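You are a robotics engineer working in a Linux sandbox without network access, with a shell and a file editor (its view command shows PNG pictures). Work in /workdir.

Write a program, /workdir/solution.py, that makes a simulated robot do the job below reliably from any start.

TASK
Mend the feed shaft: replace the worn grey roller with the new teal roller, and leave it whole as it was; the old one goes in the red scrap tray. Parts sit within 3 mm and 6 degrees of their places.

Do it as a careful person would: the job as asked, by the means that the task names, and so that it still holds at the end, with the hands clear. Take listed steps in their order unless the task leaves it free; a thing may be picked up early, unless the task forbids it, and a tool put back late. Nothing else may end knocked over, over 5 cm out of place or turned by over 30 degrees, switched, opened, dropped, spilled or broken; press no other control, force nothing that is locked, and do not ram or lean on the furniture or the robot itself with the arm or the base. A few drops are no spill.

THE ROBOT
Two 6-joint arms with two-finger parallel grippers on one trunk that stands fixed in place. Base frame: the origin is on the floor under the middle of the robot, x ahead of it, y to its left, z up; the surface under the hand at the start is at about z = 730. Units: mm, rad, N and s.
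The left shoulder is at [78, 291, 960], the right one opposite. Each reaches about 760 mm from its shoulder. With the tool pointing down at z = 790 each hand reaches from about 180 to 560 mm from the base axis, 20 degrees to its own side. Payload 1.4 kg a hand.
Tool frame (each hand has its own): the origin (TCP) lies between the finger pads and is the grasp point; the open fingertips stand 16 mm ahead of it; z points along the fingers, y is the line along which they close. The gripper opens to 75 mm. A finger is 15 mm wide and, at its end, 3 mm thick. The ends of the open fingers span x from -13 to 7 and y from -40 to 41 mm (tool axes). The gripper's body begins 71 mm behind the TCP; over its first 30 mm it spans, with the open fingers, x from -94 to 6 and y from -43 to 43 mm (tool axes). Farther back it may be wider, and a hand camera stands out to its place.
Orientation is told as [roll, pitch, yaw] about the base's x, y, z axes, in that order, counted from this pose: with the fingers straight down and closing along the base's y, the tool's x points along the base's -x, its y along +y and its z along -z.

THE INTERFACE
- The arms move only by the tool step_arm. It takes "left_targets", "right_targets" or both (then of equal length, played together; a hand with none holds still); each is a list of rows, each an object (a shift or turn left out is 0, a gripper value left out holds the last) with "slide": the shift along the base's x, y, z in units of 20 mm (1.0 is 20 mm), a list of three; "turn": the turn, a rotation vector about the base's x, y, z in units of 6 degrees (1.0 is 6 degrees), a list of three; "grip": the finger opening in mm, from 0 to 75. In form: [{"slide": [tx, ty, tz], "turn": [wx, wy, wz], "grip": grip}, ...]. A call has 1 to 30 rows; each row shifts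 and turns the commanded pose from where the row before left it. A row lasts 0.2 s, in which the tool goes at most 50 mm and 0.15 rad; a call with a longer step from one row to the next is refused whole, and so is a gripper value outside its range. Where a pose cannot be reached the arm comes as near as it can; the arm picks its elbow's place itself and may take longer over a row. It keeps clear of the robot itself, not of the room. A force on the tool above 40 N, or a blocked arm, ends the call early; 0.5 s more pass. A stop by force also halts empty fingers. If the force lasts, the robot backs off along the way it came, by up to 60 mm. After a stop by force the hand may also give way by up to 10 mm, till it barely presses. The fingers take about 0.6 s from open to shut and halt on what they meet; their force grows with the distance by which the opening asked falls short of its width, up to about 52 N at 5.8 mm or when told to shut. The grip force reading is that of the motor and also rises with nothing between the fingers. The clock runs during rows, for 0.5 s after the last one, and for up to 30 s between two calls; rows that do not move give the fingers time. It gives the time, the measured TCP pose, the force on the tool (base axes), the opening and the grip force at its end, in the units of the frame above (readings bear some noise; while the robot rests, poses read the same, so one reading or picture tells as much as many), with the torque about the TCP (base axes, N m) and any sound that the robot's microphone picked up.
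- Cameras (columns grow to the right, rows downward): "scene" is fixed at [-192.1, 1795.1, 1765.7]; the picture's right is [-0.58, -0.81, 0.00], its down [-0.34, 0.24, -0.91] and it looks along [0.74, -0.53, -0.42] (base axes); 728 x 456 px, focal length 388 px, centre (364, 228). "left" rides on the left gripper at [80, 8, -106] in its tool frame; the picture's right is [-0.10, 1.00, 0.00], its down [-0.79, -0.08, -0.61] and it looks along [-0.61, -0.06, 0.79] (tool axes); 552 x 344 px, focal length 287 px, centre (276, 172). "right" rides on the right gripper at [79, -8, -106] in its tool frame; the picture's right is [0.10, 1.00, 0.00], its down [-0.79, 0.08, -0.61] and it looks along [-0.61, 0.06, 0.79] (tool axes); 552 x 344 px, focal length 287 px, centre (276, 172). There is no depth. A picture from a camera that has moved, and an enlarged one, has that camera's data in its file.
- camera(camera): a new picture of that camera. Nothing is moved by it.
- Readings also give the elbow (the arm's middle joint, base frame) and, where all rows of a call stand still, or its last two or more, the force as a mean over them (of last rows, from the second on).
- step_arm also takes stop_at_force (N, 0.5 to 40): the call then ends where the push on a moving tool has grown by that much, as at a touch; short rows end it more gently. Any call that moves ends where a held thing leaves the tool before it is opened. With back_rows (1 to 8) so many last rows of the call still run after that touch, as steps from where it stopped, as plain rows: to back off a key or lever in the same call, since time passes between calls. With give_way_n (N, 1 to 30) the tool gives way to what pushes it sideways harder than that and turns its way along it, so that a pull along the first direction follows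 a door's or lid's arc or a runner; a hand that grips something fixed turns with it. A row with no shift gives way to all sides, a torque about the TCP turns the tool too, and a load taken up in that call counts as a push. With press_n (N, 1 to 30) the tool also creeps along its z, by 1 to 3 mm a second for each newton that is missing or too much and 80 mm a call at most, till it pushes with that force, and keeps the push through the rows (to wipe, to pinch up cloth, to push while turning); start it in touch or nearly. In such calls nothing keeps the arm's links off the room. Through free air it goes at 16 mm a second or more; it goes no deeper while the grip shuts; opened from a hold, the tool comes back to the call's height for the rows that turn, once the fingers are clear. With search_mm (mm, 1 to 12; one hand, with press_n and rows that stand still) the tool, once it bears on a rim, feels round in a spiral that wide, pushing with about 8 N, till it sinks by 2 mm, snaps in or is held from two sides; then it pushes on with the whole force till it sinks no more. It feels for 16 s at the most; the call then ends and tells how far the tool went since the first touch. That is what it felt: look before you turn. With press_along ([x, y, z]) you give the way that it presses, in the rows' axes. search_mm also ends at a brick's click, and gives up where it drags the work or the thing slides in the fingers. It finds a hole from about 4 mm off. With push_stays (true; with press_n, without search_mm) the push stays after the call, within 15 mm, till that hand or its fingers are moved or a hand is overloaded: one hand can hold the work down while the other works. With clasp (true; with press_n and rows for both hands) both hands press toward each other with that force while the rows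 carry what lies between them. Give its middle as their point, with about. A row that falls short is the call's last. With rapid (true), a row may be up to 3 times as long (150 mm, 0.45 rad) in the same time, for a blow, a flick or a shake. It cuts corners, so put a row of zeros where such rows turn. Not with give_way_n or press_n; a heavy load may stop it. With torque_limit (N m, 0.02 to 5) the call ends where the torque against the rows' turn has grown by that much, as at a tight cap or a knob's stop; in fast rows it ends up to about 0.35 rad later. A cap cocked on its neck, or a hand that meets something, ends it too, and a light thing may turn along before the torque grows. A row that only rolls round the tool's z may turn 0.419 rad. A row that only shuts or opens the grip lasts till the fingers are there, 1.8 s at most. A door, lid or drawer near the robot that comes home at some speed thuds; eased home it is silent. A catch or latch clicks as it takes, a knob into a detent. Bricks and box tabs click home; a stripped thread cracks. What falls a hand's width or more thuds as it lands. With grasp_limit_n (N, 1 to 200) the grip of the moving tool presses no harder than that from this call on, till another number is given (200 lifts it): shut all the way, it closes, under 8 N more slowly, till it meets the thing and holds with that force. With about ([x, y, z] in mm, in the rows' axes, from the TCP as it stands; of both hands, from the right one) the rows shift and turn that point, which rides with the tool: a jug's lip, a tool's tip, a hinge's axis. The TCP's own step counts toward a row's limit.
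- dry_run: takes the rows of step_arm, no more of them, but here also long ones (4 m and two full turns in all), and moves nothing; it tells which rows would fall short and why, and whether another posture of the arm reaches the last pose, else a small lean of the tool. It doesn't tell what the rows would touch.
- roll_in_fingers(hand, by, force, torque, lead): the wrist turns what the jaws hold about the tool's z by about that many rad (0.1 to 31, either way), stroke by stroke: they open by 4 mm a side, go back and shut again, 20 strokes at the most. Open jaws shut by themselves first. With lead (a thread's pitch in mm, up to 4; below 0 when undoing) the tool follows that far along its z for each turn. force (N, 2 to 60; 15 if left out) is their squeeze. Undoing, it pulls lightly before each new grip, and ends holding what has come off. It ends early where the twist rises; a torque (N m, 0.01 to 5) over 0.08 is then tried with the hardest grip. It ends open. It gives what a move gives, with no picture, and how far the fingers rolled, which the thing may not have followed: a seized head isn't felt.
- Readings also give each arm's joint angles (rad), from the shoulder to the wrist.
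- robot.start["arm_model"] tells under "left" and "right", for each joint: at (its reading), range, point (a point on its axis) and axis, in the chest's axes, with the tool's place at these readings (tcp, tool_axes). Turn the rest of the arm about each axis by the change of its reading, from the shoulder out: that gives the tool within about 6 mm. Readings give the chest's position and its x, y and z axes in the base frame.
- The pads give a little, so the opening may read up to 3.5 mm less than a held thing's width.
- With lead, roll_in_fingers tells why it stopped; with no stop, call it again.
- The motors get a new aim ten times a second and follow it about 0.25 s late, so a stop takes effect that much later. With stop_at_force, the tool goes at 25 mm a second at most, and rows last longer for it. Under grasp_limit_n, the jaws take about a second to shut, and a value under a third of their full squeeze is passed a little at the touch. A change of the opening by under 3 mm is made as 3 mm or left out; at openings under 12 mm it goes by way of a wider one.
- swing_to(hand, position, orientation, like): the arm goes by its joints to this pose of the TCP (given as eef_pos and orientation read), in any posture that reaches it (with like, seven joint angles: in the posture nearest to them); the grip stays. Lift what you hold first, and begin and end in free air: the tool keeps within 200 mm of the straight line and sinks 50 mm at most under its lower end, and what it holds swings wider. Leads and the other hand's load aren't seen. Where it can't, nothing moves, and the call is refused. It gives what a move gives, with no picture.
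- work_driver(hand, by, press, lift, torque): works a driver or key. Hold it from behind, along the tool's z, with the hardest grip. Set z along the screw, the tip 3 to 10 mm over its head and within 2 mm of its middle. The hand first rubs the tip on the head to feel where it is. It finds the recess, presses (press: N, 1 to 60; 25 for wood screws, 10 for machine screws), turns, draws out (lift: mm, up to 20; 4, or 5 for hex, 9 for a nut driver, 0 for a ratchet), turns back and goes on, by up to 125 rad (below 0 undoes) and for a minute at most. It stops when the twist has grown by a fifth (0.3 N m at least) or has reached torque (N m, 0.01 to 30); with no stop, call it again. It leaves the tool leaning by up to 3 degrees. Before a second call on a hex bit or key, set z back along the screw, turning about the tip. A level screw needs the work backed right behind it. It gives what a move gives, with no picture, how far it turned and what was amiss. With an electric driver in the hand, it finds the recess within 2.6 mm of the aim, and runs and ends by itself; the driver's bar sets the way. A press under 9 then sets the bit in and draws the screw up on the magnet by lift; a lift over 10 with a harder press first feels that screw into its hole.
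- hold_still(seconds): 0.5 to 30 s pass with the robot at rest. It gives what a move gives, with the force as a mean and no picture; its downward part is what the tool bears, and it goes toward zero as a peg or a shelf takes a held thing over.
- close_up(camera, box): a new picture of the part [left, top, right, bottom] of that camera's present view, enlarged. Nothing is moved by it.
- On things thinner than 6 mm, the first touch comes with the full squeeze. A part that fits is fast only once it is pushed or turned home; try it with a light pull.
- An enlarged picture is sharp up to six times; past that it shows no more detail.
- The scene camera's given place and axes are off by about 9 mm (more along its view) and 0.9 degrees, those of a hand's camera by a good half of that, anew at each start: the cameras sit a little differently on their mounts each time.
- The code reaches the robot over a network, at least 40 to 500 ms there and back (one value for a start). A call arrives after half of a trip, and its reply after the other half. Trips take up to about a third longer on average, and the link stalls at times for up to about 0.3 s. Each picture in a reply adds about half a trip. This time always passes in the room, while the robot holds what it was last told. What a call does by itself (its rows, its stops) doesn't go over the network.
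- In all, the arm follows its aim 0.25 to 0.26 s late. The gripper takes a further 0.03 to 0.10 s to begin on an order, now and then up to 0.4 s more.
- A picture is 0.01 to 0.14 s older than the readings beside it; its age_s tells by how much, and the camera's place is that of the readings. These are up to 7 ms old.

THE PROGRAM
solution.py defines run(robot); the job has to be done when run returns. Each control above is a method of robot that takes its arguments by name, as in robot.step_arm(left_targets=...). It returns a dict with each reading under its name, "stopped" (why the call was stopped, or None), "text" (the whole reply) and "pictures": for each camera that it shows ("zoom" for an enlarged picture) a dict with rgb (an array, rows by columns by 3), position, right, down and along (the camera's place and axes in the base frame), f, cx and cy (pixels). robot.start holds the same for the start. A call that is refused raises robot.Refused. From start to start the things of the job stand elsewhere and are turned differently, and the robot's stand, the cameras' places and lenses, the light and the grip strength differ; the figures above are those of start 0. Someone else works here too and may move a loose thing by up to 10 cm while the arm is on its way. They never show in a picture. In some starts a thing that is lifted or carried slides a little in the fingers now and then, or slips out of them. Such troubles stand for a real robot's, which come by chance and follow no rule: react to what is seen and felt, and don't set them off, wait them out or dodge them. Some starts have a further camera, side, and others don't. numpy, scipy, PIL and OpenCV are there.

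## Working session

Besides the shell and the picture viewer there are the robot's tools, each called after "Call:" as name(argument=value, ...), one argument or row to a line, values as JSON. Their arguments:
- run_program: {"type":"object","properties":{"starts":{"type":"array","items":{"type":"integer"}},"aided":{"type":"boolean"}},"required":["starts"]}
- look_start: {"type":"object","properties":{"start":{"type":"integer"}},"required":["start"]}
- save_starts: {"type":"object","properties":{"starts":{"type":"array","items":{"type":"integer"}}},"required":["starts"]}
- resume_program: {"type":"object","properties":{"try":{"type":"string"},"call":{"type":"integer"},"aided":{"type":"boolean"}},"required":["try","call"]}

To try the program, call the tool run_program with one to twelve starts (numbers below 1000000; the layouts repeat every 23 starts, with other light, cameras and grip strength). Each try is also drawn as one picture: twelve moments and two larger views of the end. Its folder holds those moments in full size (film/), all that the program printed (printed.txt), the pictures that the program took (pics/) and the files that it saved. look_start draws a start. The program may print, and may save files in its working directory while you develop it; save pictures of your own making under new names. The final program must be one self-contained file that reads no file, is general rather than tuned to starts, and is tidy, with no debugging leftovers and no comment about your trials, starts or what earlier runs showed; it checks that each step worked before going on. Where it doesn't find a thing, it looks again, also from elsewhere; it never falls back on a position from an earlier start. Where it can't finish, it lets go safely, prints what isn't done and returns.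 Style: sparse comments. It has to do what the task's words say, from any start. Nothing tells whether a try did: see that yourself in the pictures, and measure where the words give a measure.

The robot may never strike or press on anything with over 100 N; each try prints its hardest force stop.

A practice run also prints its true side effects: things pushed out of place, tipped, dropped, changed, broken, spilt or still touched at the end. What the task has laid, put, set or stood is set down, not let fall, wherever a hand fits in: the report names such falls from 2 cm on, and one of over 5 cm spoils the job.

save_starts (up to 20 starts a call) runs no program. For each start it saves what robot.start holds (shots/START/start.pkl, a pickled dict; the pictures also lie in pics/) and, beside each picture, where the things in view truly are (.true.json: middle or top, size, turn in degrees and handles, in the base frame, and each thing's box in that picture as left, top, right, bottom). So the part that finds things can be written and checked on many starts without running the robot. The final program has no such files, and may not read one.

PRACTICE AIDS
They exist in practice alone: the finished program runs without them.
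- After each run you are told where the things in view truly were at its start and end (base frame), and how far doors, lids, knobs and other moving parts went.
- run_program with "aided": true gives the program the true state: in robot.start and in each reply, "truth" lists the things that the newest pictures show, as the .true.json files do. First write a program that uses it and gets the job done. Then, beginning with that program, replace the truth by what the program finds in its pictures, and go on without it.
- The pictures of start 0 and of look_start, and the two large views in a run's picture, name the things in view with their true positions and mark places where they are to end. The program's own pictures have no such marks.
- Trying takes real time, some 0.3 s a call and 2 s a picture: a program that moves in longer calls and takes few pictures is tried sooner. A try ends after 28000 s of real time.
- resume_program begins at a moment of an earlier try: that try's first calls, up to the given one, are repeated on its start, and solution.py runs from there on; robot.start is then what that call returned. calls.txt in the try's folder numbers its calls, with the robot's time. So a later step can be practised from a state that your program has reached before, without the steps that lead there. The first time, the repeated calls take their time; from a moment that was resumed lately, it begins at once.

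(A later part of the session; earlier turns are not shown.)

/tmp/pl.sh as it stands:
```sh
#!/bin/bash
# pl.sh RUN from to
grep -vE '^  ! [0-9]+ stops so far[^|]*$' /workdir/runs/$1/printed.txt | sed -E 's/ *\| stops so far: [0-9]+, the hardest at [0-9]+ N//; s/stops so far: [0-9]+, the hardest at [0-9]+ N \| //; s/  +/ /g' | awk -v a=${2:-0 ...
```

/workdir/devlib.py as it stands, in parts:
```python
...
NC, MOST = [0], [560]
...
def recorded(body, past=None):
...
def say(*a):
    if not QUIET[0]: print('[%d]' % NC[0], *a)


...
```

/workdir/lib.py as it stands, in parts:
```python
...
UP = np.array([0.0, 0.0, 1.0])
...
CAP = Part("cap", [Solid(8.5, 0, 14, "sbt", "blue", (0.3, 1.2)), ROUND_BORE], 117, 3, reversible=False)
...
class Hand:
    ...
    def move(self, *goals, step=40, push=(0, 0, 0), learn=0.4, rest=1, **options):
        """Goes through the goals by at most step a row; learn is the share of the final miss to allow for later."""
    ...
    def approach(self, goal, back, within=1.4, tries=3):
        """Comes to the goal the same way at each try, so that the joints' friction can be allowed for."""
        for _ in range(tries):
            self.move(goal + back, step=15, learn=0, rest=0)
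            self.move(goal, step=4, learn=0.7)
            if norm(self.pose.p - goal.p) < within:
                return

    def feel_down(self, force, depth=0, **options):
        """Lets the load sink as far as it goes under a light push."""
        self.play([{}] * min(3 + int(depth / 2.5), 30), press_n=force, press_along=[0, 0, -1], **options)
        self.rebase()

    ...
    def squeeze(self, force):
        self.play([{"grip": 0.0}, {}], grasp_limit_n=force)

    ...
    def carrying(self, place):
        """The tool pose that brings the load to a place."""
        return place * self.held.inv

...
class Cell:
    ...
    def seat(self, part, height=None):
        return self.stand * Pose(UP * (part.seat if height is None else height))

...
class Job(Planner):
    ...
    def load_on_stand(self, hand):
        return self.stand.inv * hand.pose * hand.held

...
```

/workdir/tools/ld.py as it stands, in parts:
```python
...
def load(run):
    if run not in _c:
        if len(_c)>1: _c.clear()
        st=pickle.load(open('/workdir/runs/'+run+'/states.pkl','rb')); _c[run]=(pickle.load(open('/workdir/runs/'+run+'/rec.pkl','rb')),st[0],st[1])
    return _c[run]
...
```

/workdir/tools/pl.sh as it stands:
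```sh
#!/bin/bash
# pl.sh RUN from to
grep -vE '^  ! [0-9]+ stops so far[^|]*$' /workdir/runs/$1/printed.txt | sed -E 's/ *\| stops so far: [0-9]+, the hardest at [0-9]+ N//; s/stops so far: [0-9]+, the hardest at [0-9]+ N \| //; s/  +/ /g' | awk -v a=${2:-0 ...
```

```bash
cd /workdir; cat > /tmp/tr.py <<'EOF'
import pickle,sys,numpy as np
run,a,b=sys.argv[1],int(sys.argv[2]),int(sys.argv[3]); names=sys.argv[4:]
log=pickle.load(open('/workdir/runs/'+run+'/rec.pkl','rb'))
for i in range(a,b+1):
    n,kw,r=log[i]
    T=[t for t in r.get('truth',[]) if any(k in t['name'] for k in names)]
    o={k:v for k,v in kw.items() if 'targets' not in k}
    print(i,n[:5],'%.1f'%r.get('time_s',0),str(o)[:60],' || '.join('%s %s'%(t['name'][:9],{k:v for k,v in t.items() if k in('centre','yaw','tilt','top','lean','tipped')}) for t in T))
EOF
python3 -c "
import pickle
log=pickle.load(open('/workdir/runs/045_start31/rec.pkl','rb'))
for t in log[200][2]['truth']: print(t)
"; python3 /tmp/tr.py 045_start31 190 210 teal stand
```

```text
{'name': 'feed shaft stand', 'centre': [479.0, 37.0, 792.0], 'size': [90.0, 90.0, 124.0], 'yaw': -136.0, 'tilt': 0, 'foot_top_z': [730.0, 854.0]}
{'name': 'bronze bush', 'centre': [479.0, 37.0, 755.0], 'size': [15.0, 14.0, 10.0], 'yaw': -136.0, 'tilt': 0, 'foot_top_z': [750.0, 760.0]}
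{'name': 'new teal roller', 'centre': [481.0, 34.0, 838.0], 'size': [36.0, 28.0, 30.0], 'yaw': -133.0, 'tilt': 1, 'foot_top_z': [823.0, 853.0]}
{'name': 'shaft spacer', 'centre': [382.0, -10.0, 738.0], 'size': [15.0, 14.0, 16.0], 'yaw': -138.0, 'tilt': 0, 'foot_top_z': [730.0, 746.0]}
{'name': 'feed roller', 'centre': [393.0, 75.0, 743.0], 'size': [24.0, 23.0, 26.0], 'yaw': -124.0, 'tilt': 0, 'foot_top_z': [730.0, 756.0]}
{'name': 'drive gear', 'centre': [425.0, -46.0, 737.0], 'size': [34.0, 34.0, 14.0], 'yaw': -138.0, 'tilt': 0, 'foot_top_z': [730.0, 744.0]}
{'name': 'retaining cap', 'centre': [437.0, 133.0, 737.0], 'size': [17.0, 17.0, 14.0], 'yaw': -123.0, 'tilt': 0, 'foot_top_z': [730.0, 744.0]}
{'name': 'worn grey roller', 'centre': [550.0, 207.0, 749.0], 'size': [36.0, 28.0, 30.0], 'yaw': -101.0, 'tilt': 0, 'foot_top_z': [734.0, 764.0]}
{'name': 'scrap', 'top': [547.0, 205.0, 734.0], 'size': [114.0, 114.0], 'yaw': -114.0}
{'name': 'red scrap tray', 'centre': [547.0, 205.0, 746.0], 'size': [120.0, 120.0, 32.0], 'yaw': -114.0, 'tilt': 0, 'foot_top_z': [730.0, 762.0]}
{'name': 'roller board', 'centre': [505.0, -227.0, 734.0], 'size': [200.0, 160.0, 9.0], 'yaw': -105.0, 'tilt': 0, 'foot_top_z': [730.0, 739.0]}
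{'name': 'feed shaft leaflet', 'centre': [795.0, 105.0, 863.0], 'size': [420.0, 193.0, 265.0], 'yaw': -93.0, 'tilt': 0, 'foot_top_z': [730.0, 995.0]}
190 close 0.0 {'camera': 'right', 'box': [79, 0, 505, 266]} feed shaf {'centre': [479.0, 37.0, 792.0], 'yaw': -135.0, 'tilt': 0} || new teal  {'centre': [478.0, 32.0, 878.0], 'yaw': -134.0, 'tilt': 1}
191 close 0.0 {'camera': 'left', 'box': [159, 98, 419, 261]} feed shaf {'centre': [479.0, 37.0, 792.0], 'yaw': -135.0, 'tilt': 0} || new teal  {'centre': [478.0, 32.0, 878.0], 'yaw': -134.0, 'tilt': 1}
192 step_ 381.6 {} feed shaf {'centre': [479.0, 37.0, 792.0], 'yaw': -135.0, 'tilt': 0} || new teal  {'centre': [482.0, 35.0, 880.0], 'yaw': -134.0, 'tilt': 2}
193 step_ 383.3 {} feed shaf {'centre': [479.0, 37.0, 792.0], 'yaw': -135.0, 'tilt': 0} || new teal  {'centre': [481.0, 33.0, 873.0], 'yaw': -134.0, 'tilt': 2}
194 close 0.0 {'camera': 'right', 'box': [79, 0, 505, 266]} feed shaf {'centre': [479.0, 37.0, 792.0], 'yaw': -135.0, 'tilt': 0} || new teal  {'centre': [481.0, 33.0, 873.0], 'yaw': -134.0, 'tilt': 2}
195 close 0.0 {'camera': 'left', 'box': [159, 99, 420, 262]} feed shaf {'centre': [479.0, 37.0, 792.0], 'yaw': -135.0, 'tilt': 0} || new teal  {'centre': [481.0, 33.0, 873.0], 'yaw': -134.0, 'tilt': 2}
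196 step_ 387.6 {'press_n': 4, 'press_along': [0, 0, -1]} feed shaf {'centre': [479.0, 37.0, 792.0], 'yaw': -136.0, 'tilt': 0} || new teal  {'centre': [482.0, 33.0, 862.0], 'yaw': -133.0, 'tilt': 2}
197 step_ 390.7 {'press_n': 7, 'press_along': [0, 0, -1]} feed shaf {'centre': [479.0, 37.0, 792.0], 'yaw': -135.0, 'tilt': 0} || new teal  {'centre': [482.0, 34.0, 844.0], 'yaw': -133.0, 'tilt': 2}
198 step_ 397.5 {'press_n': 5, 'press_along': [0, 0, -1]} feed shaf {'centre': [479.0, 37.0, 792.0], 'yaw': -135.0, 'tilt': 0} || new teal  {'centre': [482.0, 34.0, 843.0], 'yaw': -133.0, 'tilt': 2}
199 step_ 398.8 {'grasp_limit_n': 20} feed shaf {'centre': [479.0, 37.0, 792.0], 'yaw': -135.0, 'tilt': 0} || new teal  {'centre': [482.0, 34.0, 842.0], 'yaw': -133.0, 'tilt': 2}
200 step_ 400.9 {} feed shaf {'centre': [479.0, 37.0, 792.0], 'yaw': -136.0, 'tilt': 0} || new teal  {'centre': [481.0, 34.0, 838.0], 'yaw': -133.0, 'tilt': 1}
201 step_ 407.6 {'press_n': 6, 'press_along': [0, 0, -1]} feed shaf {'centre': [479.0, 37.0, 792.0], 'yaw': -136.0, 'tilt': 0} || new teal  {'centre': [482.0, 34.0, 816.0], 'yaw': -133.0, 'tilt': 1}
202 step_ 408.9 {'grasp_limit_n': 20} feed shaf {'centre': [479.0, 37.0, 792.0], 'yaw': -136.0, 'tilt': 0} || new teal  {'centre': [482.0, 34.0, 816.0], 'yaw': -133.0, 'tilt': 1}
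203 step_ 411.1 {} feed shaf {'centre': [479.0, 37.0, 792.0], 'yaw': -136.0, 'tilt': 0} || new teal  {'centre': [481.0, 34.0, 815.0], 'yaw': -133.0, 'tilt': 1}
204 step_ 415.9 {'press_n': 7, 'press_along': [0, 0, -1]} feed shaf {'centre': [479.0, 37.0, 792.0], 'yaw': -136.0, 'tilt': 0} || new teal  {'centre': [482.0, 34.0, 807.0], 'yaw': -133.0, 'tilt': 1}
205 step_ 417.2 {'grasp_limit_n': 20} feed shaf {'centre': [479.0, 37.0, 792.0], 'yaw': -136.0, 'tilt': 0} || new teal  {'centre': [482.0, 34.0, 807.0], 'yaw': -133.0, 'tilt': 1}
206 step_ 419.2 {} feed shaf {'centre': [479.0, 37.0, 792.0], 'yaw': -136.0, 'tilt': 0} || new teal  {'centre': [482.0, 34.0, 804.0], 'yaw': -133.0, 'tilt': 1}
207 step_ 423.2 {'press_n': 8, 'press_along': [0, 0, -1]} feed shaf {'centre': [479.0, 37.0, 792.0], 'yaw': -136.0, 'tilt': 0} || new teal  {'centre': [482.0, 35.0, 803.0], 'yaw': -133.0, 'tilt': 1}
208 step_ 424.9 {'grasp_limit_n': 200} feed shaf {'centre': [479.0, 37.0, 792.0], 'yaw': -136.0, 'tilt': 0} || new teal  {'centre': [482.0, 35.0, 775.0], 'yaw': -113.0, 'tilt': 0}
209 step_ 426.9 {} feed shaf {'centre': [479.0, 37.0, 792.0], 'yaw': -136.0, 'tilt': 0} || new teal  {'centre': [482.0, 35.0, 775.0], 'yaw': -113.0, 'tilt': 0}
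210 close 0.0 {'camera': 'right', 'box': [81, 43, 485, 295]} feed shaf {'centre': [479.0, 37.0, 792.0], 'yaw': -136.0, 'tilt': 0} || new teal  {'centre': [482.0, 35.0, 775.0], 'yaw': -113.0, 'tilt': 0}
```

```bash
cd /workdir; python3 /tmp/tr.py 045_start37 303 318 gear stand cap; python3 /tmp/tr.py 045_start54 308 321 gear stand cap
```

```text
303 close 0.0 {'camera': 'right', 'box': [137, 101, 387, 258]} feed shaf {'centre': [473.0, 148.0, 792.0], 'yaw': -91.0, 'tilt': 0} || drive gea {'centre': [473.0, 148.0, 839.0], 'yaw': -90.0, 'tilt': 0} || retaining {'centre': [475.0, 147.0, 865.0], 'yaw': -92.0, 'tilt': 0}
304 step_ 493.7 {} feed shaf {'centre': [473.0, 148.0, 792.0], 'yaw': -91.0, 'tilt': 0} || drive gea {'centre': [473.0, 148.0, 839.0], 'yaw': -90.0, 'tilt': 0} || retaining {'centre': [473.0, 147.0, 869.0], 'yaw': -92.0, 'tilt': 0}
305 step_ 495.1 {} feed shaf {'centre': [473.0, 148.0, 792.0], 'yaw': -91.0, 'tilt': 0} || drive gea {'centre': [473.0, 148.0, 839.0], 'yaw': -90.0, 'tilt': 0} || retaining {'centre': [473.0, 147.0, 864.0], 'yaw': -92.0, 'tilt': 0}
306 close 0.0 {'camera': 'left', 'box': [47, 0, 503, 284]} feed shaf {'centre': [473.0, 148.0, 792.0], 'yaw': -91.0, 'tilt': 0} || drive gea {'centre': [473.0, 148.0, 839.0], 'yaw': -90.0, 'tilt': 0} || retaining {'centre': [473.0, 147.0, 864.0], 'yaw': -92.0, 'tilt': 0}
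307 close 0.0 {'camera': 'right', 'box': [136, 102, 387, 258]} feed shaf {'centre': [473.0, 148.0, 792.0], 'yaw': -91.0, 'tilt': 0} || drive gea {'centre': [473.0, 148.0, 839.0], 'yaw': -90.0, 'tilt': 0} || retaining {'centre': [473.0, 147.0, 864.0], 'yaw': -92.0, 'tilt': 0}
308 step_ 497.3 {'press_n': 4, 'press_along': [0, 0, -1]} feed shaf {'centre': [473.0, 148.0, 792.0], 'yaw': -91.0, 'tilt': 0} || drive gea {'centre': [473.0, 148.0, 839.0], 'yaw': -89.0, 'tilt': 0} || retaining {'centre': [473.0, 148.0, 859.0], 'yaw': -92.0, 'tilt': 0}
309 step_ 498.9 {'press_n': 7, 'press_along': [0, 0, -1]} feed shaf {'centre': [473.0, 148.0, 792.0], 'yaw': -91.0, 'tilt': 0} || drive gea {'centre': [472.0, 148.0, 839.0], 'yaw': -76.0, 'tilt': 1} || retaining {'centre': [473.0, 148.0, 855.0], 'yaw': -92.0, 'tilt': 2}
310 close 0.0 {'camera': 'left', 'box': [47, 0, 503, 284]} feed shaf {'centre': [473.0, 148.0, 792.0], 'yaw': -91.0, 'tilt': 0} || drive gea {'centre': [472.0, 148.0, 839.0], 'yaw': -76.0, 'tilt': 1} || retaining {'centre': [473.0, 148.0, 855.0], 'yaw': -92.0, 'tilt': 2}
311 close 0.0 {'camera': 'right', 'box': [136, 102, 387, 258]} feed shaf {'centre': [473.0, 148.0, 792.0], 'yaw': -91.0, 'tilt': 0} || drive gea {'centre': [472.0, 148.0, 839.0], 'yaw': -76.0, 'tilt': 1} || retaining {'centre': [473.0, 148.0, 855.0], 'yaw': -92.0, 'tilt': 2}
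312 step_ 501.1 {} feed shaf {'centre': [473.0, 148.0, 792.0], 'yaw': -91.0, 'tilt': 0} || drive gea {'centre': [472.0, 148.0, 839.0], 'yaw': -76.0, 'tilt': 0} || retaining {'centre': [473.0, 148.0, 855.0], 'yaw': -92.0, 'tilt': 2}
313 step_ 502.7 {} feed shaf {'centre': [473.0, 148.0, 792.0], 'yaw': -91.0, 'tilt': 0} || drive gea {'centre': [472.0, 149.0, 839.0], 'yaw': -76.0, 'tilt': 0} || retaining {'centre': [473.0, 148.0, 854.0], 'yaw': -92.0, 'tilt': 2}
314 step_ 504.6 {} feed shaf {'centre': [473.0, 148.0, 792.0], 'yaw': -91.0, 'tilt': 0} || drive gea {'centre': [472.0, 149.0, 839.0], 'yaw': -75.0, 'tilt': 0} || retaining {'centre': [473.0, 148.0, 854.0], 'yaw': -94.0, 'tilt': 2}
315 step_ 505.6 {} feed shaf {'centre': [473.0, 148.0, 792.0], 'yaw': -91.0, 'tilt': 0} || drive gea {'centre': [472.0, 149.0, 839.0], 'yaw': -75.0, 'tilt': 0} || retaining {'centre': [473.0, 148.0, 854.0], 'yaw': -94.0, 'tilt': 2}
316 step_ 507.1 {'grasp_limit_n': 200} feed shaf {'centre': [473.0, 148.0, 792.0], 'yaw': -91.0, 'tilt': 0} || drive gea {'centre': [472.0, 149.0, 839.0], 'yaw': -75.0, 'tilt': 0} || retaining {'centre': [473.0, 148.0, 854.0], 'yaw': -94.0, 'tilt': 0}
317 step_ 508.9 {} feed shaf {'centre': [473.0, 148.0, 792.0], 'yaw': -91.0, 'tilt': 0} || drive gea {'centre': [472.0, 149.0, 839.0], 'yaw': -75.0, 'tilt': 0} || retaining {'centre': [473.0, 148.0, 854.0], 'yaw': -94.0, 'tilt': 0}
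318 close 0.0 {'camera': 'left', 'box': [91, 0, 466, 233]} feed shaf {'centre': [473.0, 148.0, 792.0], 'yaw': -91.0, 'tilt': 0} || drive gea {'centre': [472.0, 149.0, 839.0], 'yaw': -75.0, 'tilt': 0} || retaining {'centre': [473.0, 148.0, 854.0], 'yaw': -94.0, 'tilt': 0}
308 step_ 513.3 {} feed shaf {'centre': [479.0, 37.0, 792.0], 'yaw': -135.0, 'tilt': 0} || drive gea {'centre': [479.0, 37.0, 839.0], 'yaw': -135.0, 'tilt': 0} || retaining {'centre': [480.0, 36.0, 869.0], 'yaw': -137.0, 'tilt': 1}
309 step_ 514.7 {} feed shaf {'centre': [479.0, 37.0, 792.0], 'yaw': -135.0, 'tilt': 0} || drive gea {'centre': [479.0, 37.0, 839.0], 'yaw': -135.0, 'tilt': 0} || retaining {'centre': [479.0, 37.0, 863.0], 'yaw': -137.0, 'tilt': 1}
310 close 0.0 {'camera': 'left', 'box': [41, 0, 506, 290]} feed shaf {'centre': [479.0, 37.0, 792.0], 'yaw': -135.0, 'tilt': 0} || drive gea {'centre': [479.0, 37.0, 839.0], 'yaw': -135.0, 'tilt': 0} || retaining {'centre': [479.0, 37.0, 863.0], 'yaw': -137.0, 'tilt': 1}
311 close 0.0 {'camera': 'right', 'box': [131, 97, 395, 262]} feed shaf {'centre': [479.0, 37.0, 792.0], 'yaw': -135.0, 'tilt': 0} || drive gea {'centre': [479.0, 37.0, 839.0], 'yaw': -135.0, 'tilt': 0} || retaining {'centre': [479.0, 37.0, 863.0], 'yaw': -137.0, 'tilt': 1}
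312 step_ 517.0 {'press_n': 4, 'press_along': [0, 0, -1]} feed shaf {'centre': [479.0, 37.0, 792.0], 'yaw': -135.0, 'tilt': 0} || drive gea {'centre': [479.0, 37.0, 839.0], 'yaw': -143.0, 'tilt': 1} || retaining {'centre': [479.0, 36.0, 855.0], 'yaw': -137.0, 'tilt': 1}
313 close 0.0 {'camera': 'left', 'box': [40, 0, 506, 290]} feed shaf {'centre': [479.0, 37.0, 792.0], 'yaw': -135.0, 'tilt': 0} || drive gea {'centre': [479.0, 37.0, 839.0], 'yaw': -143.0, 'tilt': 0} || retaining {'centre': [479.0, 36.0, 855.0], 'yaw': -137.0, 'tilt': 1}
314 close 0.0 {'camera': 'right', 'box': [131, 97, 395, 262]} feed shaf {'centre': [479.0, 37.0, 792.0], 'yaw': -135.0, 'tilt': 0} || drive gea {'centre': [479.0, 37.0, 839.0], 'yaw': -143.0, 'tilt': 0} || retaining {'centre': [479.0, 36.0, 855.0], 'yaw': -137.0, 'tilt': 1}
315 step_ 519.2 {} feed shaf {'centre': [479.0, 37.0, 792.0], 'yaw': -135.0, 'tilt': 0} || drive gea {'centre': [479.0, 37.0, 839.0], 'yaw': -142.0, 'tilt': 0} || retaining {'centre': [479.0, 36.0, 855.0], 'yaw': -137.0, 'tilt': 1}
316 step_ 520.9 {} feed shaf {'centre': [479.0, 37.0, 792.0], 'yaw': -135.0, 'tilt': 0} || drive gea {'centre': [479.0, 37.0, 839.0], 'yaw': -142.0, 'tilt': 0} || retaining {'centre': [479.0, 37.0, 854.0], 'yaw': -137.0, 'tilt': 1}
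317 step_ 522.8 {} feed shaf {'centre': [479.0, 37.0, 792.0], 'yaw': -135.0, 'tilt': 0} || drive gea {'centre': [479.0, 37.0, 839.0], 'yaw': -142.0, 'tilt': 0} || retaining {'centre': [479.0, 37.0, 854.0], 'yaw': -137.0, 'tilt': 0}
318 step_ 523.8 {} feed shaf {'centre': [479.0, 37.0, 792.0], 'yaw': -135.0, 'tilt': 0} || drive gea {'centre': [479.0, 37.0, 839.0], 'yaw': -142.0, 'tilt': 0} || retaining {'centre': [479.0, 37.0, 854.0], 'yaw': -137.0, 'tilt': 0}
319 step_ 526.2 {'grasp_limit_n': 200} feed shaf {'centre': [479.0, 37.0, 792.0], 'yaw': -135.0, 'tilt': 0} || drive gea {'centre': [479.0, 37.0, 839.0], 'yaw': -142.0, 'tilt': 0} || retaining {'centre': [479.0, 37.0, 854.0], 'yaw': -137.0, 'tilt': 0}
320 step_ 528.0 {} feed shaf {'centre': [479.0, 37.0, 792.0], 'yaw': -135.0, 'tilt': 0} || drive gea {'centre': [479.0, 37.0, 839.0], 'yaw': -142.0, 'tilt': 0} || retaining {'centre': [479.0, 37.0, 854.0], 'yaw': -137.0, 'tilt': 0}
321 close 0.0 {'camera': 'left', 'box': [91, 0, 471, 237]} feed shaf {'centre': [479.0, 37.0, 792.0], 'yaw': -135.0, 'tilt': 0} || drive gea {'centre': [479.0, 37.0, 839.0], 'yaw': -142.0, 'tilt': 0} || retaining {'centre': [479.0, 37.0, 854.0], 'yaw': -137.0, 'tilt': 0}
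```

```bash
cd /workdir; for r in $(ls runs | grep ^045); do echo $r; /tmp/pl.sh $r | awk '/pick L cap|pick R cap/{f=1} f' | grep -E 'gauge|feel_down|heard|push_cap' | cut -c1-110 | sed -E 's/q \[[^]]*\]//; s/gap.*//' | tail -7; done
```

```text
045_start31
[342] gauge <[ -2.8 0.4 127.5] tilt [-0. 0.1] yaw 0>  F [-1. -1. 1.] 
[343] feel_down <[ -2.1 0.5 122.4] tilt [-0. 0.] yaw 0>  F [-4. 3. 4.] 
[344] feel_down <[ -1.5 0.9 121.8] tilt [-0.1 0. ] yaw 0>  F [-2. 2. 8.] 
[345] feel_down <[ -1.5 2.1 117.6] tilt [-0.5 0.3] yaw -1>  F [-6. 4. 6.] 
[347] gauge <[ -0.5 -0.2 117.2] tilt [-0.5 0.3] yaw -1>  F [-6. 4. 6.] 
[347] push_cap L <[464.5 29.5 867.5] tilt [ 19.6 -21.1] z-0.86 yaw -47> 24
 ! 349 heard: snap 
045_start37
[303] gauge <[ -1.5 1.3 128.7] tilt [0.1 0.2] yaw -0>  F [-0. 0. 2.] 
[307] gauge <[ -0.2 1.2 128.4] tilt [ 0.2 -0.1] yaw 0>  F [0. 0. 2.] 
[308] feel_down <[ 0.3 0.9 122.6] tilt [0.1 0.1] yaw 0>  F [-1. 1. 6.] 
[309] feel_down <[ 0.2 0.5 118.2] tilt [0.1 0.1] yaw 0>  F [-1. 1. 11.] 
[311] gauge <[ -0.2 0.2 117.7] tilt [0.1 0.1] yaw 0>  F [-1. 1. 11.] 
[311] push_cap L <[471.7 141.3 867.7] tilt [ 24.7 -14.5] z-0.87 yaw -30> 24
 ! 313 heard: snap 
045_start38
[297] gauge <[ 1.7 0.2 131.4] tilt [-0.2 -0.2] yaw -0>  F [-0. 0. 1.] 
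[301] gauge <[ 0.5 0.6 129.4] tilt [-0.1 0.1] yaw -0>  F [-0. 1. 1.] 
[302] feel_down <[ 0.5 0.3 121.4] tilt [0. 0.2] yaw -0>  F [-1. 0. 2.] 
[303] feel_down <[ -0. -0. 117.5] tilt [0.1 0.2] yaw -0>  F [-0. 1. 8.] 
[305] gauge <[ -0.2 0. 118.1] tilt [0.1 0.2] yaw -0>  F [-0. 1. 8.] 
[305] push_cap L <[462.1 183.5 866.5] tilt [ 25.6 -12.2] z-0.87 yaw -25> 24
 ! 307 heard: snap 
045_start46
[286] gauge <[ -0.4 2.2 130.1] tilt [ 0.1 -0.5] yaw -0>  F [ 0. -0. 2.] 
[290] gauge <[ -0.6 1.4 128.1] tilt [ 0. -0.] yaw -0>  F [-0. 1. 2.] 
[291] feel_down <[ -0.7 0.4 122. ] tilt [0.1 0.2] yaw 0>  F [1. 1. 6.] 
[292] feel_down <[ 0.6 0.5 118. ] tilt [-0.3 0.2] yaw 0>  F [0. 0. 2.] 
[294] gauge <[ 0.3 -0.1 116.8] tilt [-0.3 0.2] yaw 0>  F [0. 0. 2.] 
[294] push_cap L <[491.3 107.2 867.9] tilt [ 25.2 -13.7] z-0.87 yaw -28> 24
 ! 297 heard: snap 
045_start47
[315] gauge <[ -0.7 1.7 131.6] tilt [ 0.2 -0. ] yaw -0>  F [-0. 1. 1.] 
[319] gauge <[ 0.6 0.9 129.2] tilt [ 0.3 -0.1] yaw 0>  F [ 0. -0. 1.] 
[320] feel_down <[ 0.3 0.1 121.7] tilt [ 0.4 -0. ] yaw 0>  F [-0. 1. 5.] 
[321] feel_down <[ 0.6 0.1 117.4] tilt [0.4 0.1] yaw 0>  F [-2. 2. 9.] 
[323] gauge <[ -0.2 -0.3 117.1] tilt [0.4 0.1] yaw 0>  F [-2. 2. 9.] 
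[323] push_cap L <[463.1 26.2 867.8] tilt [ 22. -18.2] z-0.87 yaw -39> 24
 ! 328 heard: snap 
045_start48
[343] gauge <[ -0.9 0.7 134. ] tilt [ 0.3 -0.1] yaw 0>  F [-1. -0. 0.] 
[347] gauge <[ -1. -0.5 128.3] tilt [0.3 0.1] yaw -0>  F [0. 0. 2.] 
[348] feel_down <[ -0.3 0.4 117.9] tilt [ 0.1 -0.1] yaw -0>  F [ 1. -1. 6.] 
[350] gauge <[ -0.5 0.2 118.1] tilt [ 0.1 -0.1] yaw -0>  F [ 1. -1. 6.] 
[350] push_cap L <[414.4 -49.6 867.4] tilt [ 11.7 -26.2] z-0.87 yaw -65> 24
 ! 356 heard: snap 
045_start49
[308] gauge <[ 1.5 -0.3 130.1] tilt [0. 0.5] yaw 0>  F [-4. 3. 0.] 
[312] gauge <[ 0.8 0.7 127.1] tilt [-0.2 0.3] yaw 0>  F [-3. 4. -0.] 
[313] feel_down <[ -0.1 1. 117.7] tilt [0.1 0.3] yaw -0>  F [ 2. -2. 8.] 
[315] gauge <[ -0.2 0.1 117.5] tilt [0.1 0.3] yaw -0>  F [ 2. -2. 8.] 
[315] push_cap L <[454.2 -86.3 867.7] tilt [ 17.2 -23.2] z-0.86 yaw -53> 24
 ! 317 heard: snap 
045_start51
[320] gauge <[ -1.6 3.2 130.7] tilt [0.1 0.6] yaw -0>  F [ 0. -1. 1.] 
[324] gauge <[ 0.5 -1.1 126.5] tilt [0. 0.2] yaw -0>  F [ 0. -0. 1.] 
[325] feel_down <[ -0.2 -0.4 117.5] tilt [ 0.3 -0.1] yaw -0>  F [-0. 2. 10.] 
[327] gauge <[ -0.6 0.2 117.1] tilt [ 0.3 -0.1] yaw -0>  F [-0. 2. 10.] 
[327] push_cap L <[451.9 75.9 869.4] tilt [ 21.6 -19.2] z-0.86 yaw -42> 24
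 ! 332 heard: snap 
045_start52
[284] gauge <[ 1.8 0.1 129.6] tilt [0.5 0.1] yaw -0>  F [-0. 0. 2.] 
[288] gauge <[ -0.6 0.6 128.1] tilt [0.1 0. ] yaw -0>  F [-1. -1. 1.] 
[289] feel_down <[ -0.1 -0.4 117.3] tilt [0.1 0.1] yaw -0>  F [-2. 1. 10.] 
[291] gauge <[ -0.3 -0.2 117.3] tilt [0.1 0.1] yaw -0>  F [-2. 1. 10.] 
[291] push_cap L <[501.2 98.7 866.4] tilt [ 24.1 -15.5] z-0.87 yaw -32> 24
 ! 293 heard: snap 
045_start53
[339] gauge <[ -1.7 2.8 129.3] tilt [-0.1 -0. ] yaw -0>  F [1. 0. 1.] 
[343] gauge <[ 1.8 0.7 126.6] tilt [-0.3 0.2] yaw -0>  F [-0. -0. 0.] 
[347] gauge <[ -0.4 0.1 128.6] tilt [ 0.1 -0.2] yaw 0>  F [ 2. -1. 2.] 
[348] feel_down <[ 0.1 0.4 118.2] tilt [ 0. -0.2] yaw 0>  F [ 0. -0. 4.] 
[350] gauge <[ -0.3 -0.2 117.6] tilt [ 0. -0.2] yaw 0>  F [ 0. -0. 4.] 
[350] push_cap L <[514.5 57.5 870. ] tilt [ 19.7 -21.3] z-0.86 yaw -47> 24
 ! 356 heard: snap 
045_start54
[307] gauge <[ -1.7 -1.3 131.2] tilt [-0.1 -0. ] yaw -0>  F [ 1. -1. 2.] 
[311] gauge <[ 0.1 0.5 126.9] tilt [ 0.1 -0. ] yaw -0>  F [ 3. -2. 0.] 
[312] feel_down <[ -0.3 0.2 117. ] tilt [0.4 0.1] yaw -0>  F [-1. 1. 9.] 
[314] gauge <[ -0.3 0.2 116.9] tilt [0.4 0.1] yaw -0>  F [-1. 1. 9.] 
[314] push_cap L <[466.7 30.6 867.6] tilt [ 19.3 -21.3] z-0.87 yaw -47> 24
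 ! 316 heard: snap 
045_start55
[286] gauge <[ -0.9 2.2 132.3] tilt [ 0. -0.1] yaw -0>  F [-0. 0. 0.] 
[290] gauge <[ 1.1 0.5 127.9] tilt [ 0. -0.1] yaw -0>  F [0. 0. 1.] 
[291] feel_down <[ 0.7 0.9 121.7] tilt [ 0.2 -0. ] yaw -0>  F [-4. 3. 4.] 
[292] feel_down <[ 0.6 0.9 118.1] tilt [ 0.2 -0. ] yaw -0>  F [-4. 3. 6.] 
[294] gauge <[ -0.2 0.1 118.4] tilt [ 0.2 -0. ] yaw -0>  F [-4. 3. 6.] 
[294] push_cap L <[426.3 79.2 866.1] tilt [ 20.5 -20. ] z-0.87 yaw -43> 24
 ! 299 heard: snap 
```

```bash
cd /workdir; for r in $(ls runs | grep -E '^04[45]'); do echo -n "$r: "; /tmp/pl.sh $r | grep -E 'put_on|feel_down' | sed -E 's/.*put_on (.).*/|\1/; s/.*feel_down <\[ *[-0-9.]+ +[-0-9.]+ +([-0-9.]+) *\].*/\1/' | tr '\n' ' ' | sed -E 's/\.[0-9]* / /g'; echo; done
```

```text
044_start31: |L 108 29 |L 122 60 |L 122 77 |L 111 101 |L 117 117 
044_start37: |L 109 30 |L 122 61 |L 124 101 99 76 |L 122 102 |L 119 118 
044_start38: |L 121 37 28 |L 97 60 |L 96 76 |L 100 |L 122 118 
044_start39: |R 95 29 |L 122 61 |L 96 76 |L 121 102 |L 122 118 
044_start40: |L 98 29 |L 97 60 |L 121 76 |L 100 |L 122 118 
044_start42: |L 121 111 109 105 52 29 |L 122 61 |L 122 75 |L 101 |L 121 117 
044_start46: |L 98 30 |L 98 60 |L 122 77 |L 127 126 102 |L 119 117 
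044_start47: |R 106 106 103 94 29 |L 100 60 |L 95 75 |L 101 |L 121 117 
044_start48: |R 120 37 28 |L 99 60 |L 97 75 |L 101 |L 121 117 
044_start49: |R 122 39 30 |L 100 59 |L 122 77 |L 121 101 |L 117 116 118 117 
044_start50: |L 124 114 111 109 99 30 |L 105 60 |L 122 77 |L 103 |L 122 118 
044_start51: |R 98 28 |L 102 60 |L 102 76 |L 101 |L 121 117 
045_start31: |R 117 98 97 71 61 57 |L 113 78 60 |L 122 121 76 |L 101 |L 122 121 117 
045_start37: |L 122 92 31 |L 104 61 |L 124 123 77 |L 103 |L 122 118 
045_start38: |L 94 28 |L 115 80 60 |L 122 121 76 |L 101 |L 121 117 
045_start46: |L 122 121 37 29 |L 122 121 60 |L 94 76 |L 101 |L 122 118 
045_start47: |L 96 29 |L 94 60 |L 122 113 76 |L 122 121 102 |L 121 117 
045_start48: |R 120 102 27 |L 96 59 |L 94 75 |L 121 100 |L 117 
045_start49: |R 99 31 |L 97 60 |L 96 75 |L 101 |L 117 
045_start51: |R 94 28 |L 97 60 |L 100 76 |L 122 122 102 |L 117 
045_start52: |R 99 29 |L 95 60 |L 122 121 76 |L 101 |L 117 
045_start53: |L 123 121 37 30 |L 103 60 |L 94 75 |L 101 |L 118 
045_start54: |R 122 92 30 |L 101 60 |L 95 76 |L 122 121 102 |L 117 
045_start55: |R 95 29 |L 99 60 |L 121 121 76 |L 101 |L 121 118 
```

```bash
cd /workdir; sed -n 120,220p devlib.py; echo ------; cat exp_main.py; echo -----; cat exp.py; cat build.sh; cat /tmp/ed.py
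```

```text
def marking(cls, *names):
    for name in names:
        def wrapped(s, *a, _f=getattr(cls, name), **k):
            try: return _f(s, *a, **k)
            finally: (s if isinstance(s, Hand) else s.left).robot.mark()
        setattr(cls, name, wrapped)


marking(Hand, 'move', 'grip', 'close_on', 'feel_down', 'shoot')
_view_init = View.__init__


def view_init(s, picture, *a):
    _view_init(s, picture, *a); s.call = picture.get('call')


View.__init__ = view_init


def recorded(body, past=None):
    def run(robot):
        import sys
        spy = Spy(robot, past); t = time.process_time(); old = sys.stdout
        if robot is not None: sys.stdout = open('log.txt', 'w', buffering=1)
        try:
            body(spy.job)
        except (Done, Trouble) as e:
            import traceback; say('END', repr(e), [f.name for f in traceback.extract_tb(e.__traceback__) if f.name != 'wrapped'][2:])
        finally:
            spy.save(); say('cpu %.0f MB %d' % (time.process_time() - t, __import__('resource').getrusage(0).ru_maxrss / 1024))
            if sys.stdout is not old:
                sys.stdout.close(); sys.stdout = old; print(*[l[:110] for l in open('log.txt').read().split('\n') if 'Setback' in l or 'undone' in l or 'END' in l][-5:], sep='\n')
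    return run


QUIET = [False]


def say(*a):
    if not QUIET[0]: print('[%d]' % NC[0], *a)


def truth(robot, *names):
    return [(t['name'][-9:], t.get('centre'), t.get('yaw'), t.get('tilt')) for t in robot.last.get('truth', []) if any(n in t['name'] for n in names)]




def show(x):
    if isinstance(x, Pose): return '<' + ps(x) + '>'
    if isinstance(x, Hand): return x.side[0].upper()
    if isinstance(x, Part): return x.name.split()[-2 if 'roller' in x.name else -1]
    if isinstance(x, Grasp): return 'G(yaw %.0f pitch %.0f)' % (np.degrees(facing(x.tool)), np.degrees(np.arccos(-x.tool.axis[2])))
    if isinstance(x, float): return '%.1f' % x
    if isinstance(x, (View, list, tuple)): return type(x).__name__
    return str(x)


FITS = []


def trace(cls, *names, enter=False):
    for name in names:
        def wrapped(s, *a, _f=getattr(cls, name), _n=name, **k):
            if enter: s.left.robot.mark(); say(_n, *map(show, a))
            n = len(FITS); r = _f(s, *a, **k)
            (s if isinstance(s, Hand) else s.left).robot.mark()
            h = next((x for x in (s,) + a if isinstance(x, Hand)), None)
            part = next((x for x in a if isinstance(x, Part)), None)
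            if _n in ('gauge', 'feel_down'): c = h.robot.job; x = show(c.load_on_stand(h))
            elif _n in ('sight', 'inspect'): x = show(s.places.get(part, a[1] if _n == 'inspect' else None))
            elif _n in ('survey', 'find_stand'): x = '%s %s %d' % (show(s.stand), s.tray, len(s.stack))
            elif _n == 'find_tray': x = s.tray
            elif _n == 'see_load': x = show(h.held.inv)
            else: x = ''
            if not enter: say('  ', _n, '' if r is None or isinstance(r, View) else show(r), x, 'q', np.array([f[3].quality for f in FITS[n:]][-3:]), *(['F', h.force.round(0), 'gap', h.gap] if h else []))
            return r
        setattr(cls, name, wrapped)


_fit = fit


def fit(views, shape, *a, **k):
    r = _fit(views, shape, *a, **k); FITS.append((NC[0], [(v.call, v.camera, list(v.blocks)) for v in views], shape, r)); return r
------
trace(Job, 'pick', 'set_down', 'take_off', 'scrap', 'put_on', 'press_on_top', 'press_by_sides', 'push_cap', 'find', 'recover', 'check', enter=True)
trace(Job, 'see_load', 'sight', 'inspect', 'sight_stand', 'gauge', 'pull_cap', 'hold_stand', 'find_tray', 'seated', 'survey', 'find_stand', 'threaded', 'watch')
trace(Hand, 'touch_down', 'close_on', 'feel_down')
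MOST[0] = 700


def body(c):
    c.work(); c.finish(); say('undone', list(c.left_undone()), 'setbacks', c.setbacks)


run = recorded(body)
-----
trace(Job, 'pick', 'set_down', 'take_off', 'scrap', 'put_on', 'press_on_top', 'press_by_sides', 'push_cap', 'find', 'recover', 'check', enter=True)
trace(Job, 'see_load', 'sight', 'inspect', 'sight_stand', 'gauge', 'pull_cap', 'hold_stand', 'find_tray', 'seated', 'survey', 'find_stand', 'threaded', 'watch')
trace(Hand, 'touch_down', 'close_on', 'feel_down')
MOST[0] = 640
DROPS = {(500, 103): (GEAR, 'set_down'), (480, 20): (NEW, 'put_on'), (466, -89): (CAP, 'put_on'), (465, 207): (FEED, 'set_down'), (513, 86): (WORN, 'scrap')}
DROP = []
_play = Hand.play


def play(s, rows, **k):
    import traceback
    names = [f.name for f in traceback.extract_stack()]
    if DROP and s.load is DROP[0][0] and 'travel' in names and DROP[0][1] in names and len(rows) > 6:
        DROP.clear(); n = min(10, int(len(rows) * .55)); _play(s, rows[:n]); say('TEST DROP', ps(s.pose))
        _play(s, [{'grip': min(s.gap + 14, 75)}, {}, {}]); s.rebase()
        return _play(s, [{'grip': 0.}, {}])
    return _play(s, rows, **k)


Hand.play = play


def body(c):
    for t in c.left.robot.start.get('truth', []):
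        if 'stand' in t['name'] or 'shaft' in t['name']:
            DROP.extend(v for k, v in DROPS.items() if norm(np.array(t['centre'][:2]) - k) < 9 and not DROP)
    say('drop', [(p.name, w) for p, w in DROP])
    c.work(); c.finish(); say('undone', list(c.left_undone()), 'setbacks', c.setbacks)


run = recorded(body)
#!/bin/bash
# usage: build.sh [extra files appended]
cd /workdir
python3 - "$@" <<'PY'
import sys,glob
parts=[open(f).read().strip('\n') for f in sorted(glob.glob('src/*.py'))]
open('lib.py','w').write('\n\n\n'.join(parts)+'\n')
open('solution.py','w').write('\n\n\n'.join(parts+[open(f).read().strip('\n') for f in sys.argv[1:]])+'\n')
PY
python3 -c "import solution"
def edit(path, *pairs):
    path='/workdir/'+path; s=open(path).read()
    for a,b in pairs:
        assert s.count(a)==1,(path,a,s.count(a)); s=s.replace(a,b)
    open(path,'w').write(s)
def between(path,a,b,new):
    path='/workdir/'+path; s=open(path).read(); i=s.index(a); j=s.index(b,i) if b else len(s); open(path,'w').write(s[:i]+new+s[j:])
```

```bash
cd /workdir; head -5 runs/045_start37/calls.txt; sed -n 300,316p runs/045_start37/calls.txt | cut -c1-200
```

```text
1 2.9 s step_arm
2 5.0 s step_arm
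3 5.1 s camera
4 7.2 s step_arm
5 7.4 s camera
300 491.0 s close_up
301 492.3 s step_arm
302 492.4 s close_up
303 492.7 s close_up
304 493.7 s step_arm
305 495.1 s step_arm
306 495.3 s close_up
307 495.5 s close_up
308 497.3 s step_arm
309 498.9 s step_arm
310 499.1 s close_up
311 499.3 s close_up
312 501.1 s step_arm
313 502.7 s step_arm
314 504.6 s step_arm
315 505.6 s step_arm
316 507.1 s step_arm
```

```bash
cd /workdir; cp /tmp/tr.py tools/
cat > exp2.py <<'EOF'
MOST[0] = 900


def tr(c):
    T = {t['name']: t for t in c.left.robot.last['truth'] if 'centre' in t}
    g, k, s = T['drive gear'], T['retaining cap'], T['feed shaft stand']
    return 'g%+d/%d cap%d/%d s%d/%d' % (g['yaw'] - s['yaw'], g['tilt'], k['foot_top_z'][0] - 730, k['tilt'], s['yaw'], s['tilt'])


def body(c):
    h = c.left
    for k in range(24):
        mode = 'ABC'[k % 3]
        out = [tr(c)]
        if mode == 'B':
            h.squeeze(10)
        if mode in 'AB':
            for force in (4, 7):
                if c.load_on_stand(h).p[2] > 120.5:
                    h.feel_down(force, 7); out.append('%d: ' % force + tr(c))
        else:
            for z in (123, 121, 119, 117, 115):
                h.move(h.carrying(c.seat(CAP, z)), step=0.7, learn=0); out.append('z%d F%.0f ' % (z, h.force[2]) + tr(c))
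                if c.load_on_stand(h).p[2] < 119: break
        say(mode, ' | '.join(out))
        if len(c.sounds) > 2:
            say('snapped'); return
        if mode == 'B':
            h.squeeze(200)
        h.move(h.carrying(c.seat(CAP, 133)), step=2, learn=0)
        h.approach(h.carrying(c.seat(CAP, 128)), 8 * UP, tries=1)


run = recorded(body, ('runs/045_start37', 307))
EOF
./build.sh devlib.py exp2.py; sed -n 1,3p runs/045_start37/printed.txt; ls runs/045_start37
```

```text
[34]    survey  <[477.4 138.2 730. ] tilt [0. 0.] yaw 177> [430.63 327.18 734.  ] 5 q [0.85 0.88 0.88]
[34] find teal
[38]    inspect True <[398.1 -33.3 739.7] tilt [0.2 0.1] yaw 73> q [0.36 0.42 0.35]
calls.txt
film
film.png
log.txt
pics
printed.txt
rec.pkl
solution.py
states.pkl
```

Call:
resume_program(
  try="045_start37",
  call=307,
  aided=true,
)

```text
start 37: the program ran to its end; ended at 499 s after 2 calls; force stops 0; side effects: fs cap is still touched; picture: runs/046_start37/film.png
truly, at the start (base frame, mm): feed shaft stand middle [473.0, 148.0, 792.0], turned -91.0 degrees; new teal roller middle [398.0, -24.0, 754.0], turned 161.0 degrees; shaft spacer middle [473.0, 148.0, 798.0], turned -91.0 degrees; feed roller middle [473.0, 148.0, 819.0], turned -91.0 degrees; drive gear middle [473.0, 148.0, 839.0], turned -91.0 degrees; retaining cap middle [473.0, 148.0, 854.0], turned -91.0 degrees; worn grey roller middle [476.0, 148.0, 775.0], turned -91.0 degrees; scrap top [422.0, 336.0, 734.0], turned -95.0 degrees; roller board middle [380.0, -96.0, 734.0], turned -73.0 degrees; red scrap tray middle [422.0, 336.0, 746.0], turned -95.0 degrees; feed shaft leaflet middle [665.0, 167.0, 863.0], turned -95.0 degrees
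truly, at the end (base frame, mm): feed shaft stand middle [473.0, 148.0, 792.0], turned -91.0 degrees; bronze bush middle [472.0, 148.0, 755.0], turned -89.0 degrees; new teal roller middle [476.0, 148.0, 775.0], turned -90.0 degrees; shaft spacer middle [473.0, 148.0, 798.0], turned -89.0 degrees; feed roller middle [473.0, 148.0, 819.0], turned -91.0 degrees; drive gear middle [473.0, 148.0, 839.0], turned -89.0 degrees; retaining cap middle [473.0, 148.0, 855.0], turned -92.0 degrees; worn grey roller middle [424.0, 339.0, 749.0], turned -61.0 degrees; scrap top [424.0, 336.0, 734.0], turned -95.0 degrees; roller board middle [381.0, -96.0, 734.0], turned -73.0 degrees; feed shaft leaflet middle [665.0, 167.0, 863.0], turned -95.0 degrees; red scrap tray middle [424.0, 336.0, 746.0], turned -95.0 degrees; school goods board middle [580.0, 400.0, 569.0], turned -90.0 degrees
```

```bash
cd /workdir; cat runs/046_start37/log.txt; ls runs | tail -3
```

```text
[309] A g+1/0 cap127/0 s-91/0 | 4: g+2/0 cap122/0 s-91/0 | 7: g+2/0 cap118/0 s-91/0
[309] snapped
[309] cpu 0 MB 138
045_start54
045_start55
046_start37
```

```bash
cd /workdir; sed -i 's/if len(c.sounds) > 2:/if c.cap_fast:/' exp2.py; ./build.sh devlib.py exp2.py
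```

```text
(no output)
```

Call:
resume_program(
  try="045_start37",
  call=307,
  aided=true,
)

```text
start 37: the program ran to its end; ended at 702 s after 134 calls; force stops 0; side effects: fs cap is still touched; picture: runs/047_start37/film.png
truly, at the start (base frame, mm): feed shaft stand middle [473.0, 148.0, 792.0], turned -91.0 degrees; new teal roller middle [398.0, -24.0, 754.0], turned 161.0 degrees; shaft spacer middle [473.0, 148.0, 798.0], turned -91.0 degrees; feed roller middle [473.0, 148.0, 819.0], turned -91.0 degrees; drive gear middle [473.0, 148.0, 839.0], turned -91.0 degrees; retaining cap middle [473.0, 148.0, 854.0], turned -91.0 degrees; worn grey roller middle [476.0, 148.0, 775.0], turned -91.0 degrees; scrap top [422.0, 336.0, 734.0], turned -95.0 degrees; roller board middle [380.0, -96.0, 734.0], turned -73.0 degrees; red scrap tray middle [422.0, 336.0, 746.0], turned -95.0 degrees; feed shaft leaflet middle [665.0, 167.0, 863.0], turned -95.0 degrees
truly, at the end (base frame, mm): feed shaft stand middle [473.0, 148.0, 792.0], turned -91.0 degrees; bronze bush middle [473.0, 148.0, 755.0], turned -96.0 degrees; new teal roller middle [476.0, 148.0, 775.0], turned -96.0 degrees; shaft spacer middle [473.0, 149.0, 798.0], turned -105.0 degrees; feed roller middle [473.0, 149.0, 819.0], turned -105.0 degrees; drive gear middle [473.0, 149.0, 839.0], turned -103.0 degrees; retaining cap middle [472.0, 149.0, 863.0], turned -94.0 degrees; worn grey roller middle [424.0, 339.0, 749.0], turned -61.0 degrees; scrap top [424.0, 336.0, 734.0], turned -95.0 degrees; roller board middle [381.0, -96.0, 734.0], turned -73.0 degrees; feed shaft leaflet middle [665.0, 167.0, 863.0], turned -95.0 degrees; red scrap tray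 middle [424.0, 336.0, 746.0], turned -95.0 degrees; school goods board middle [580.0, 400.0, 569.0], turned -90.0 degrees
```

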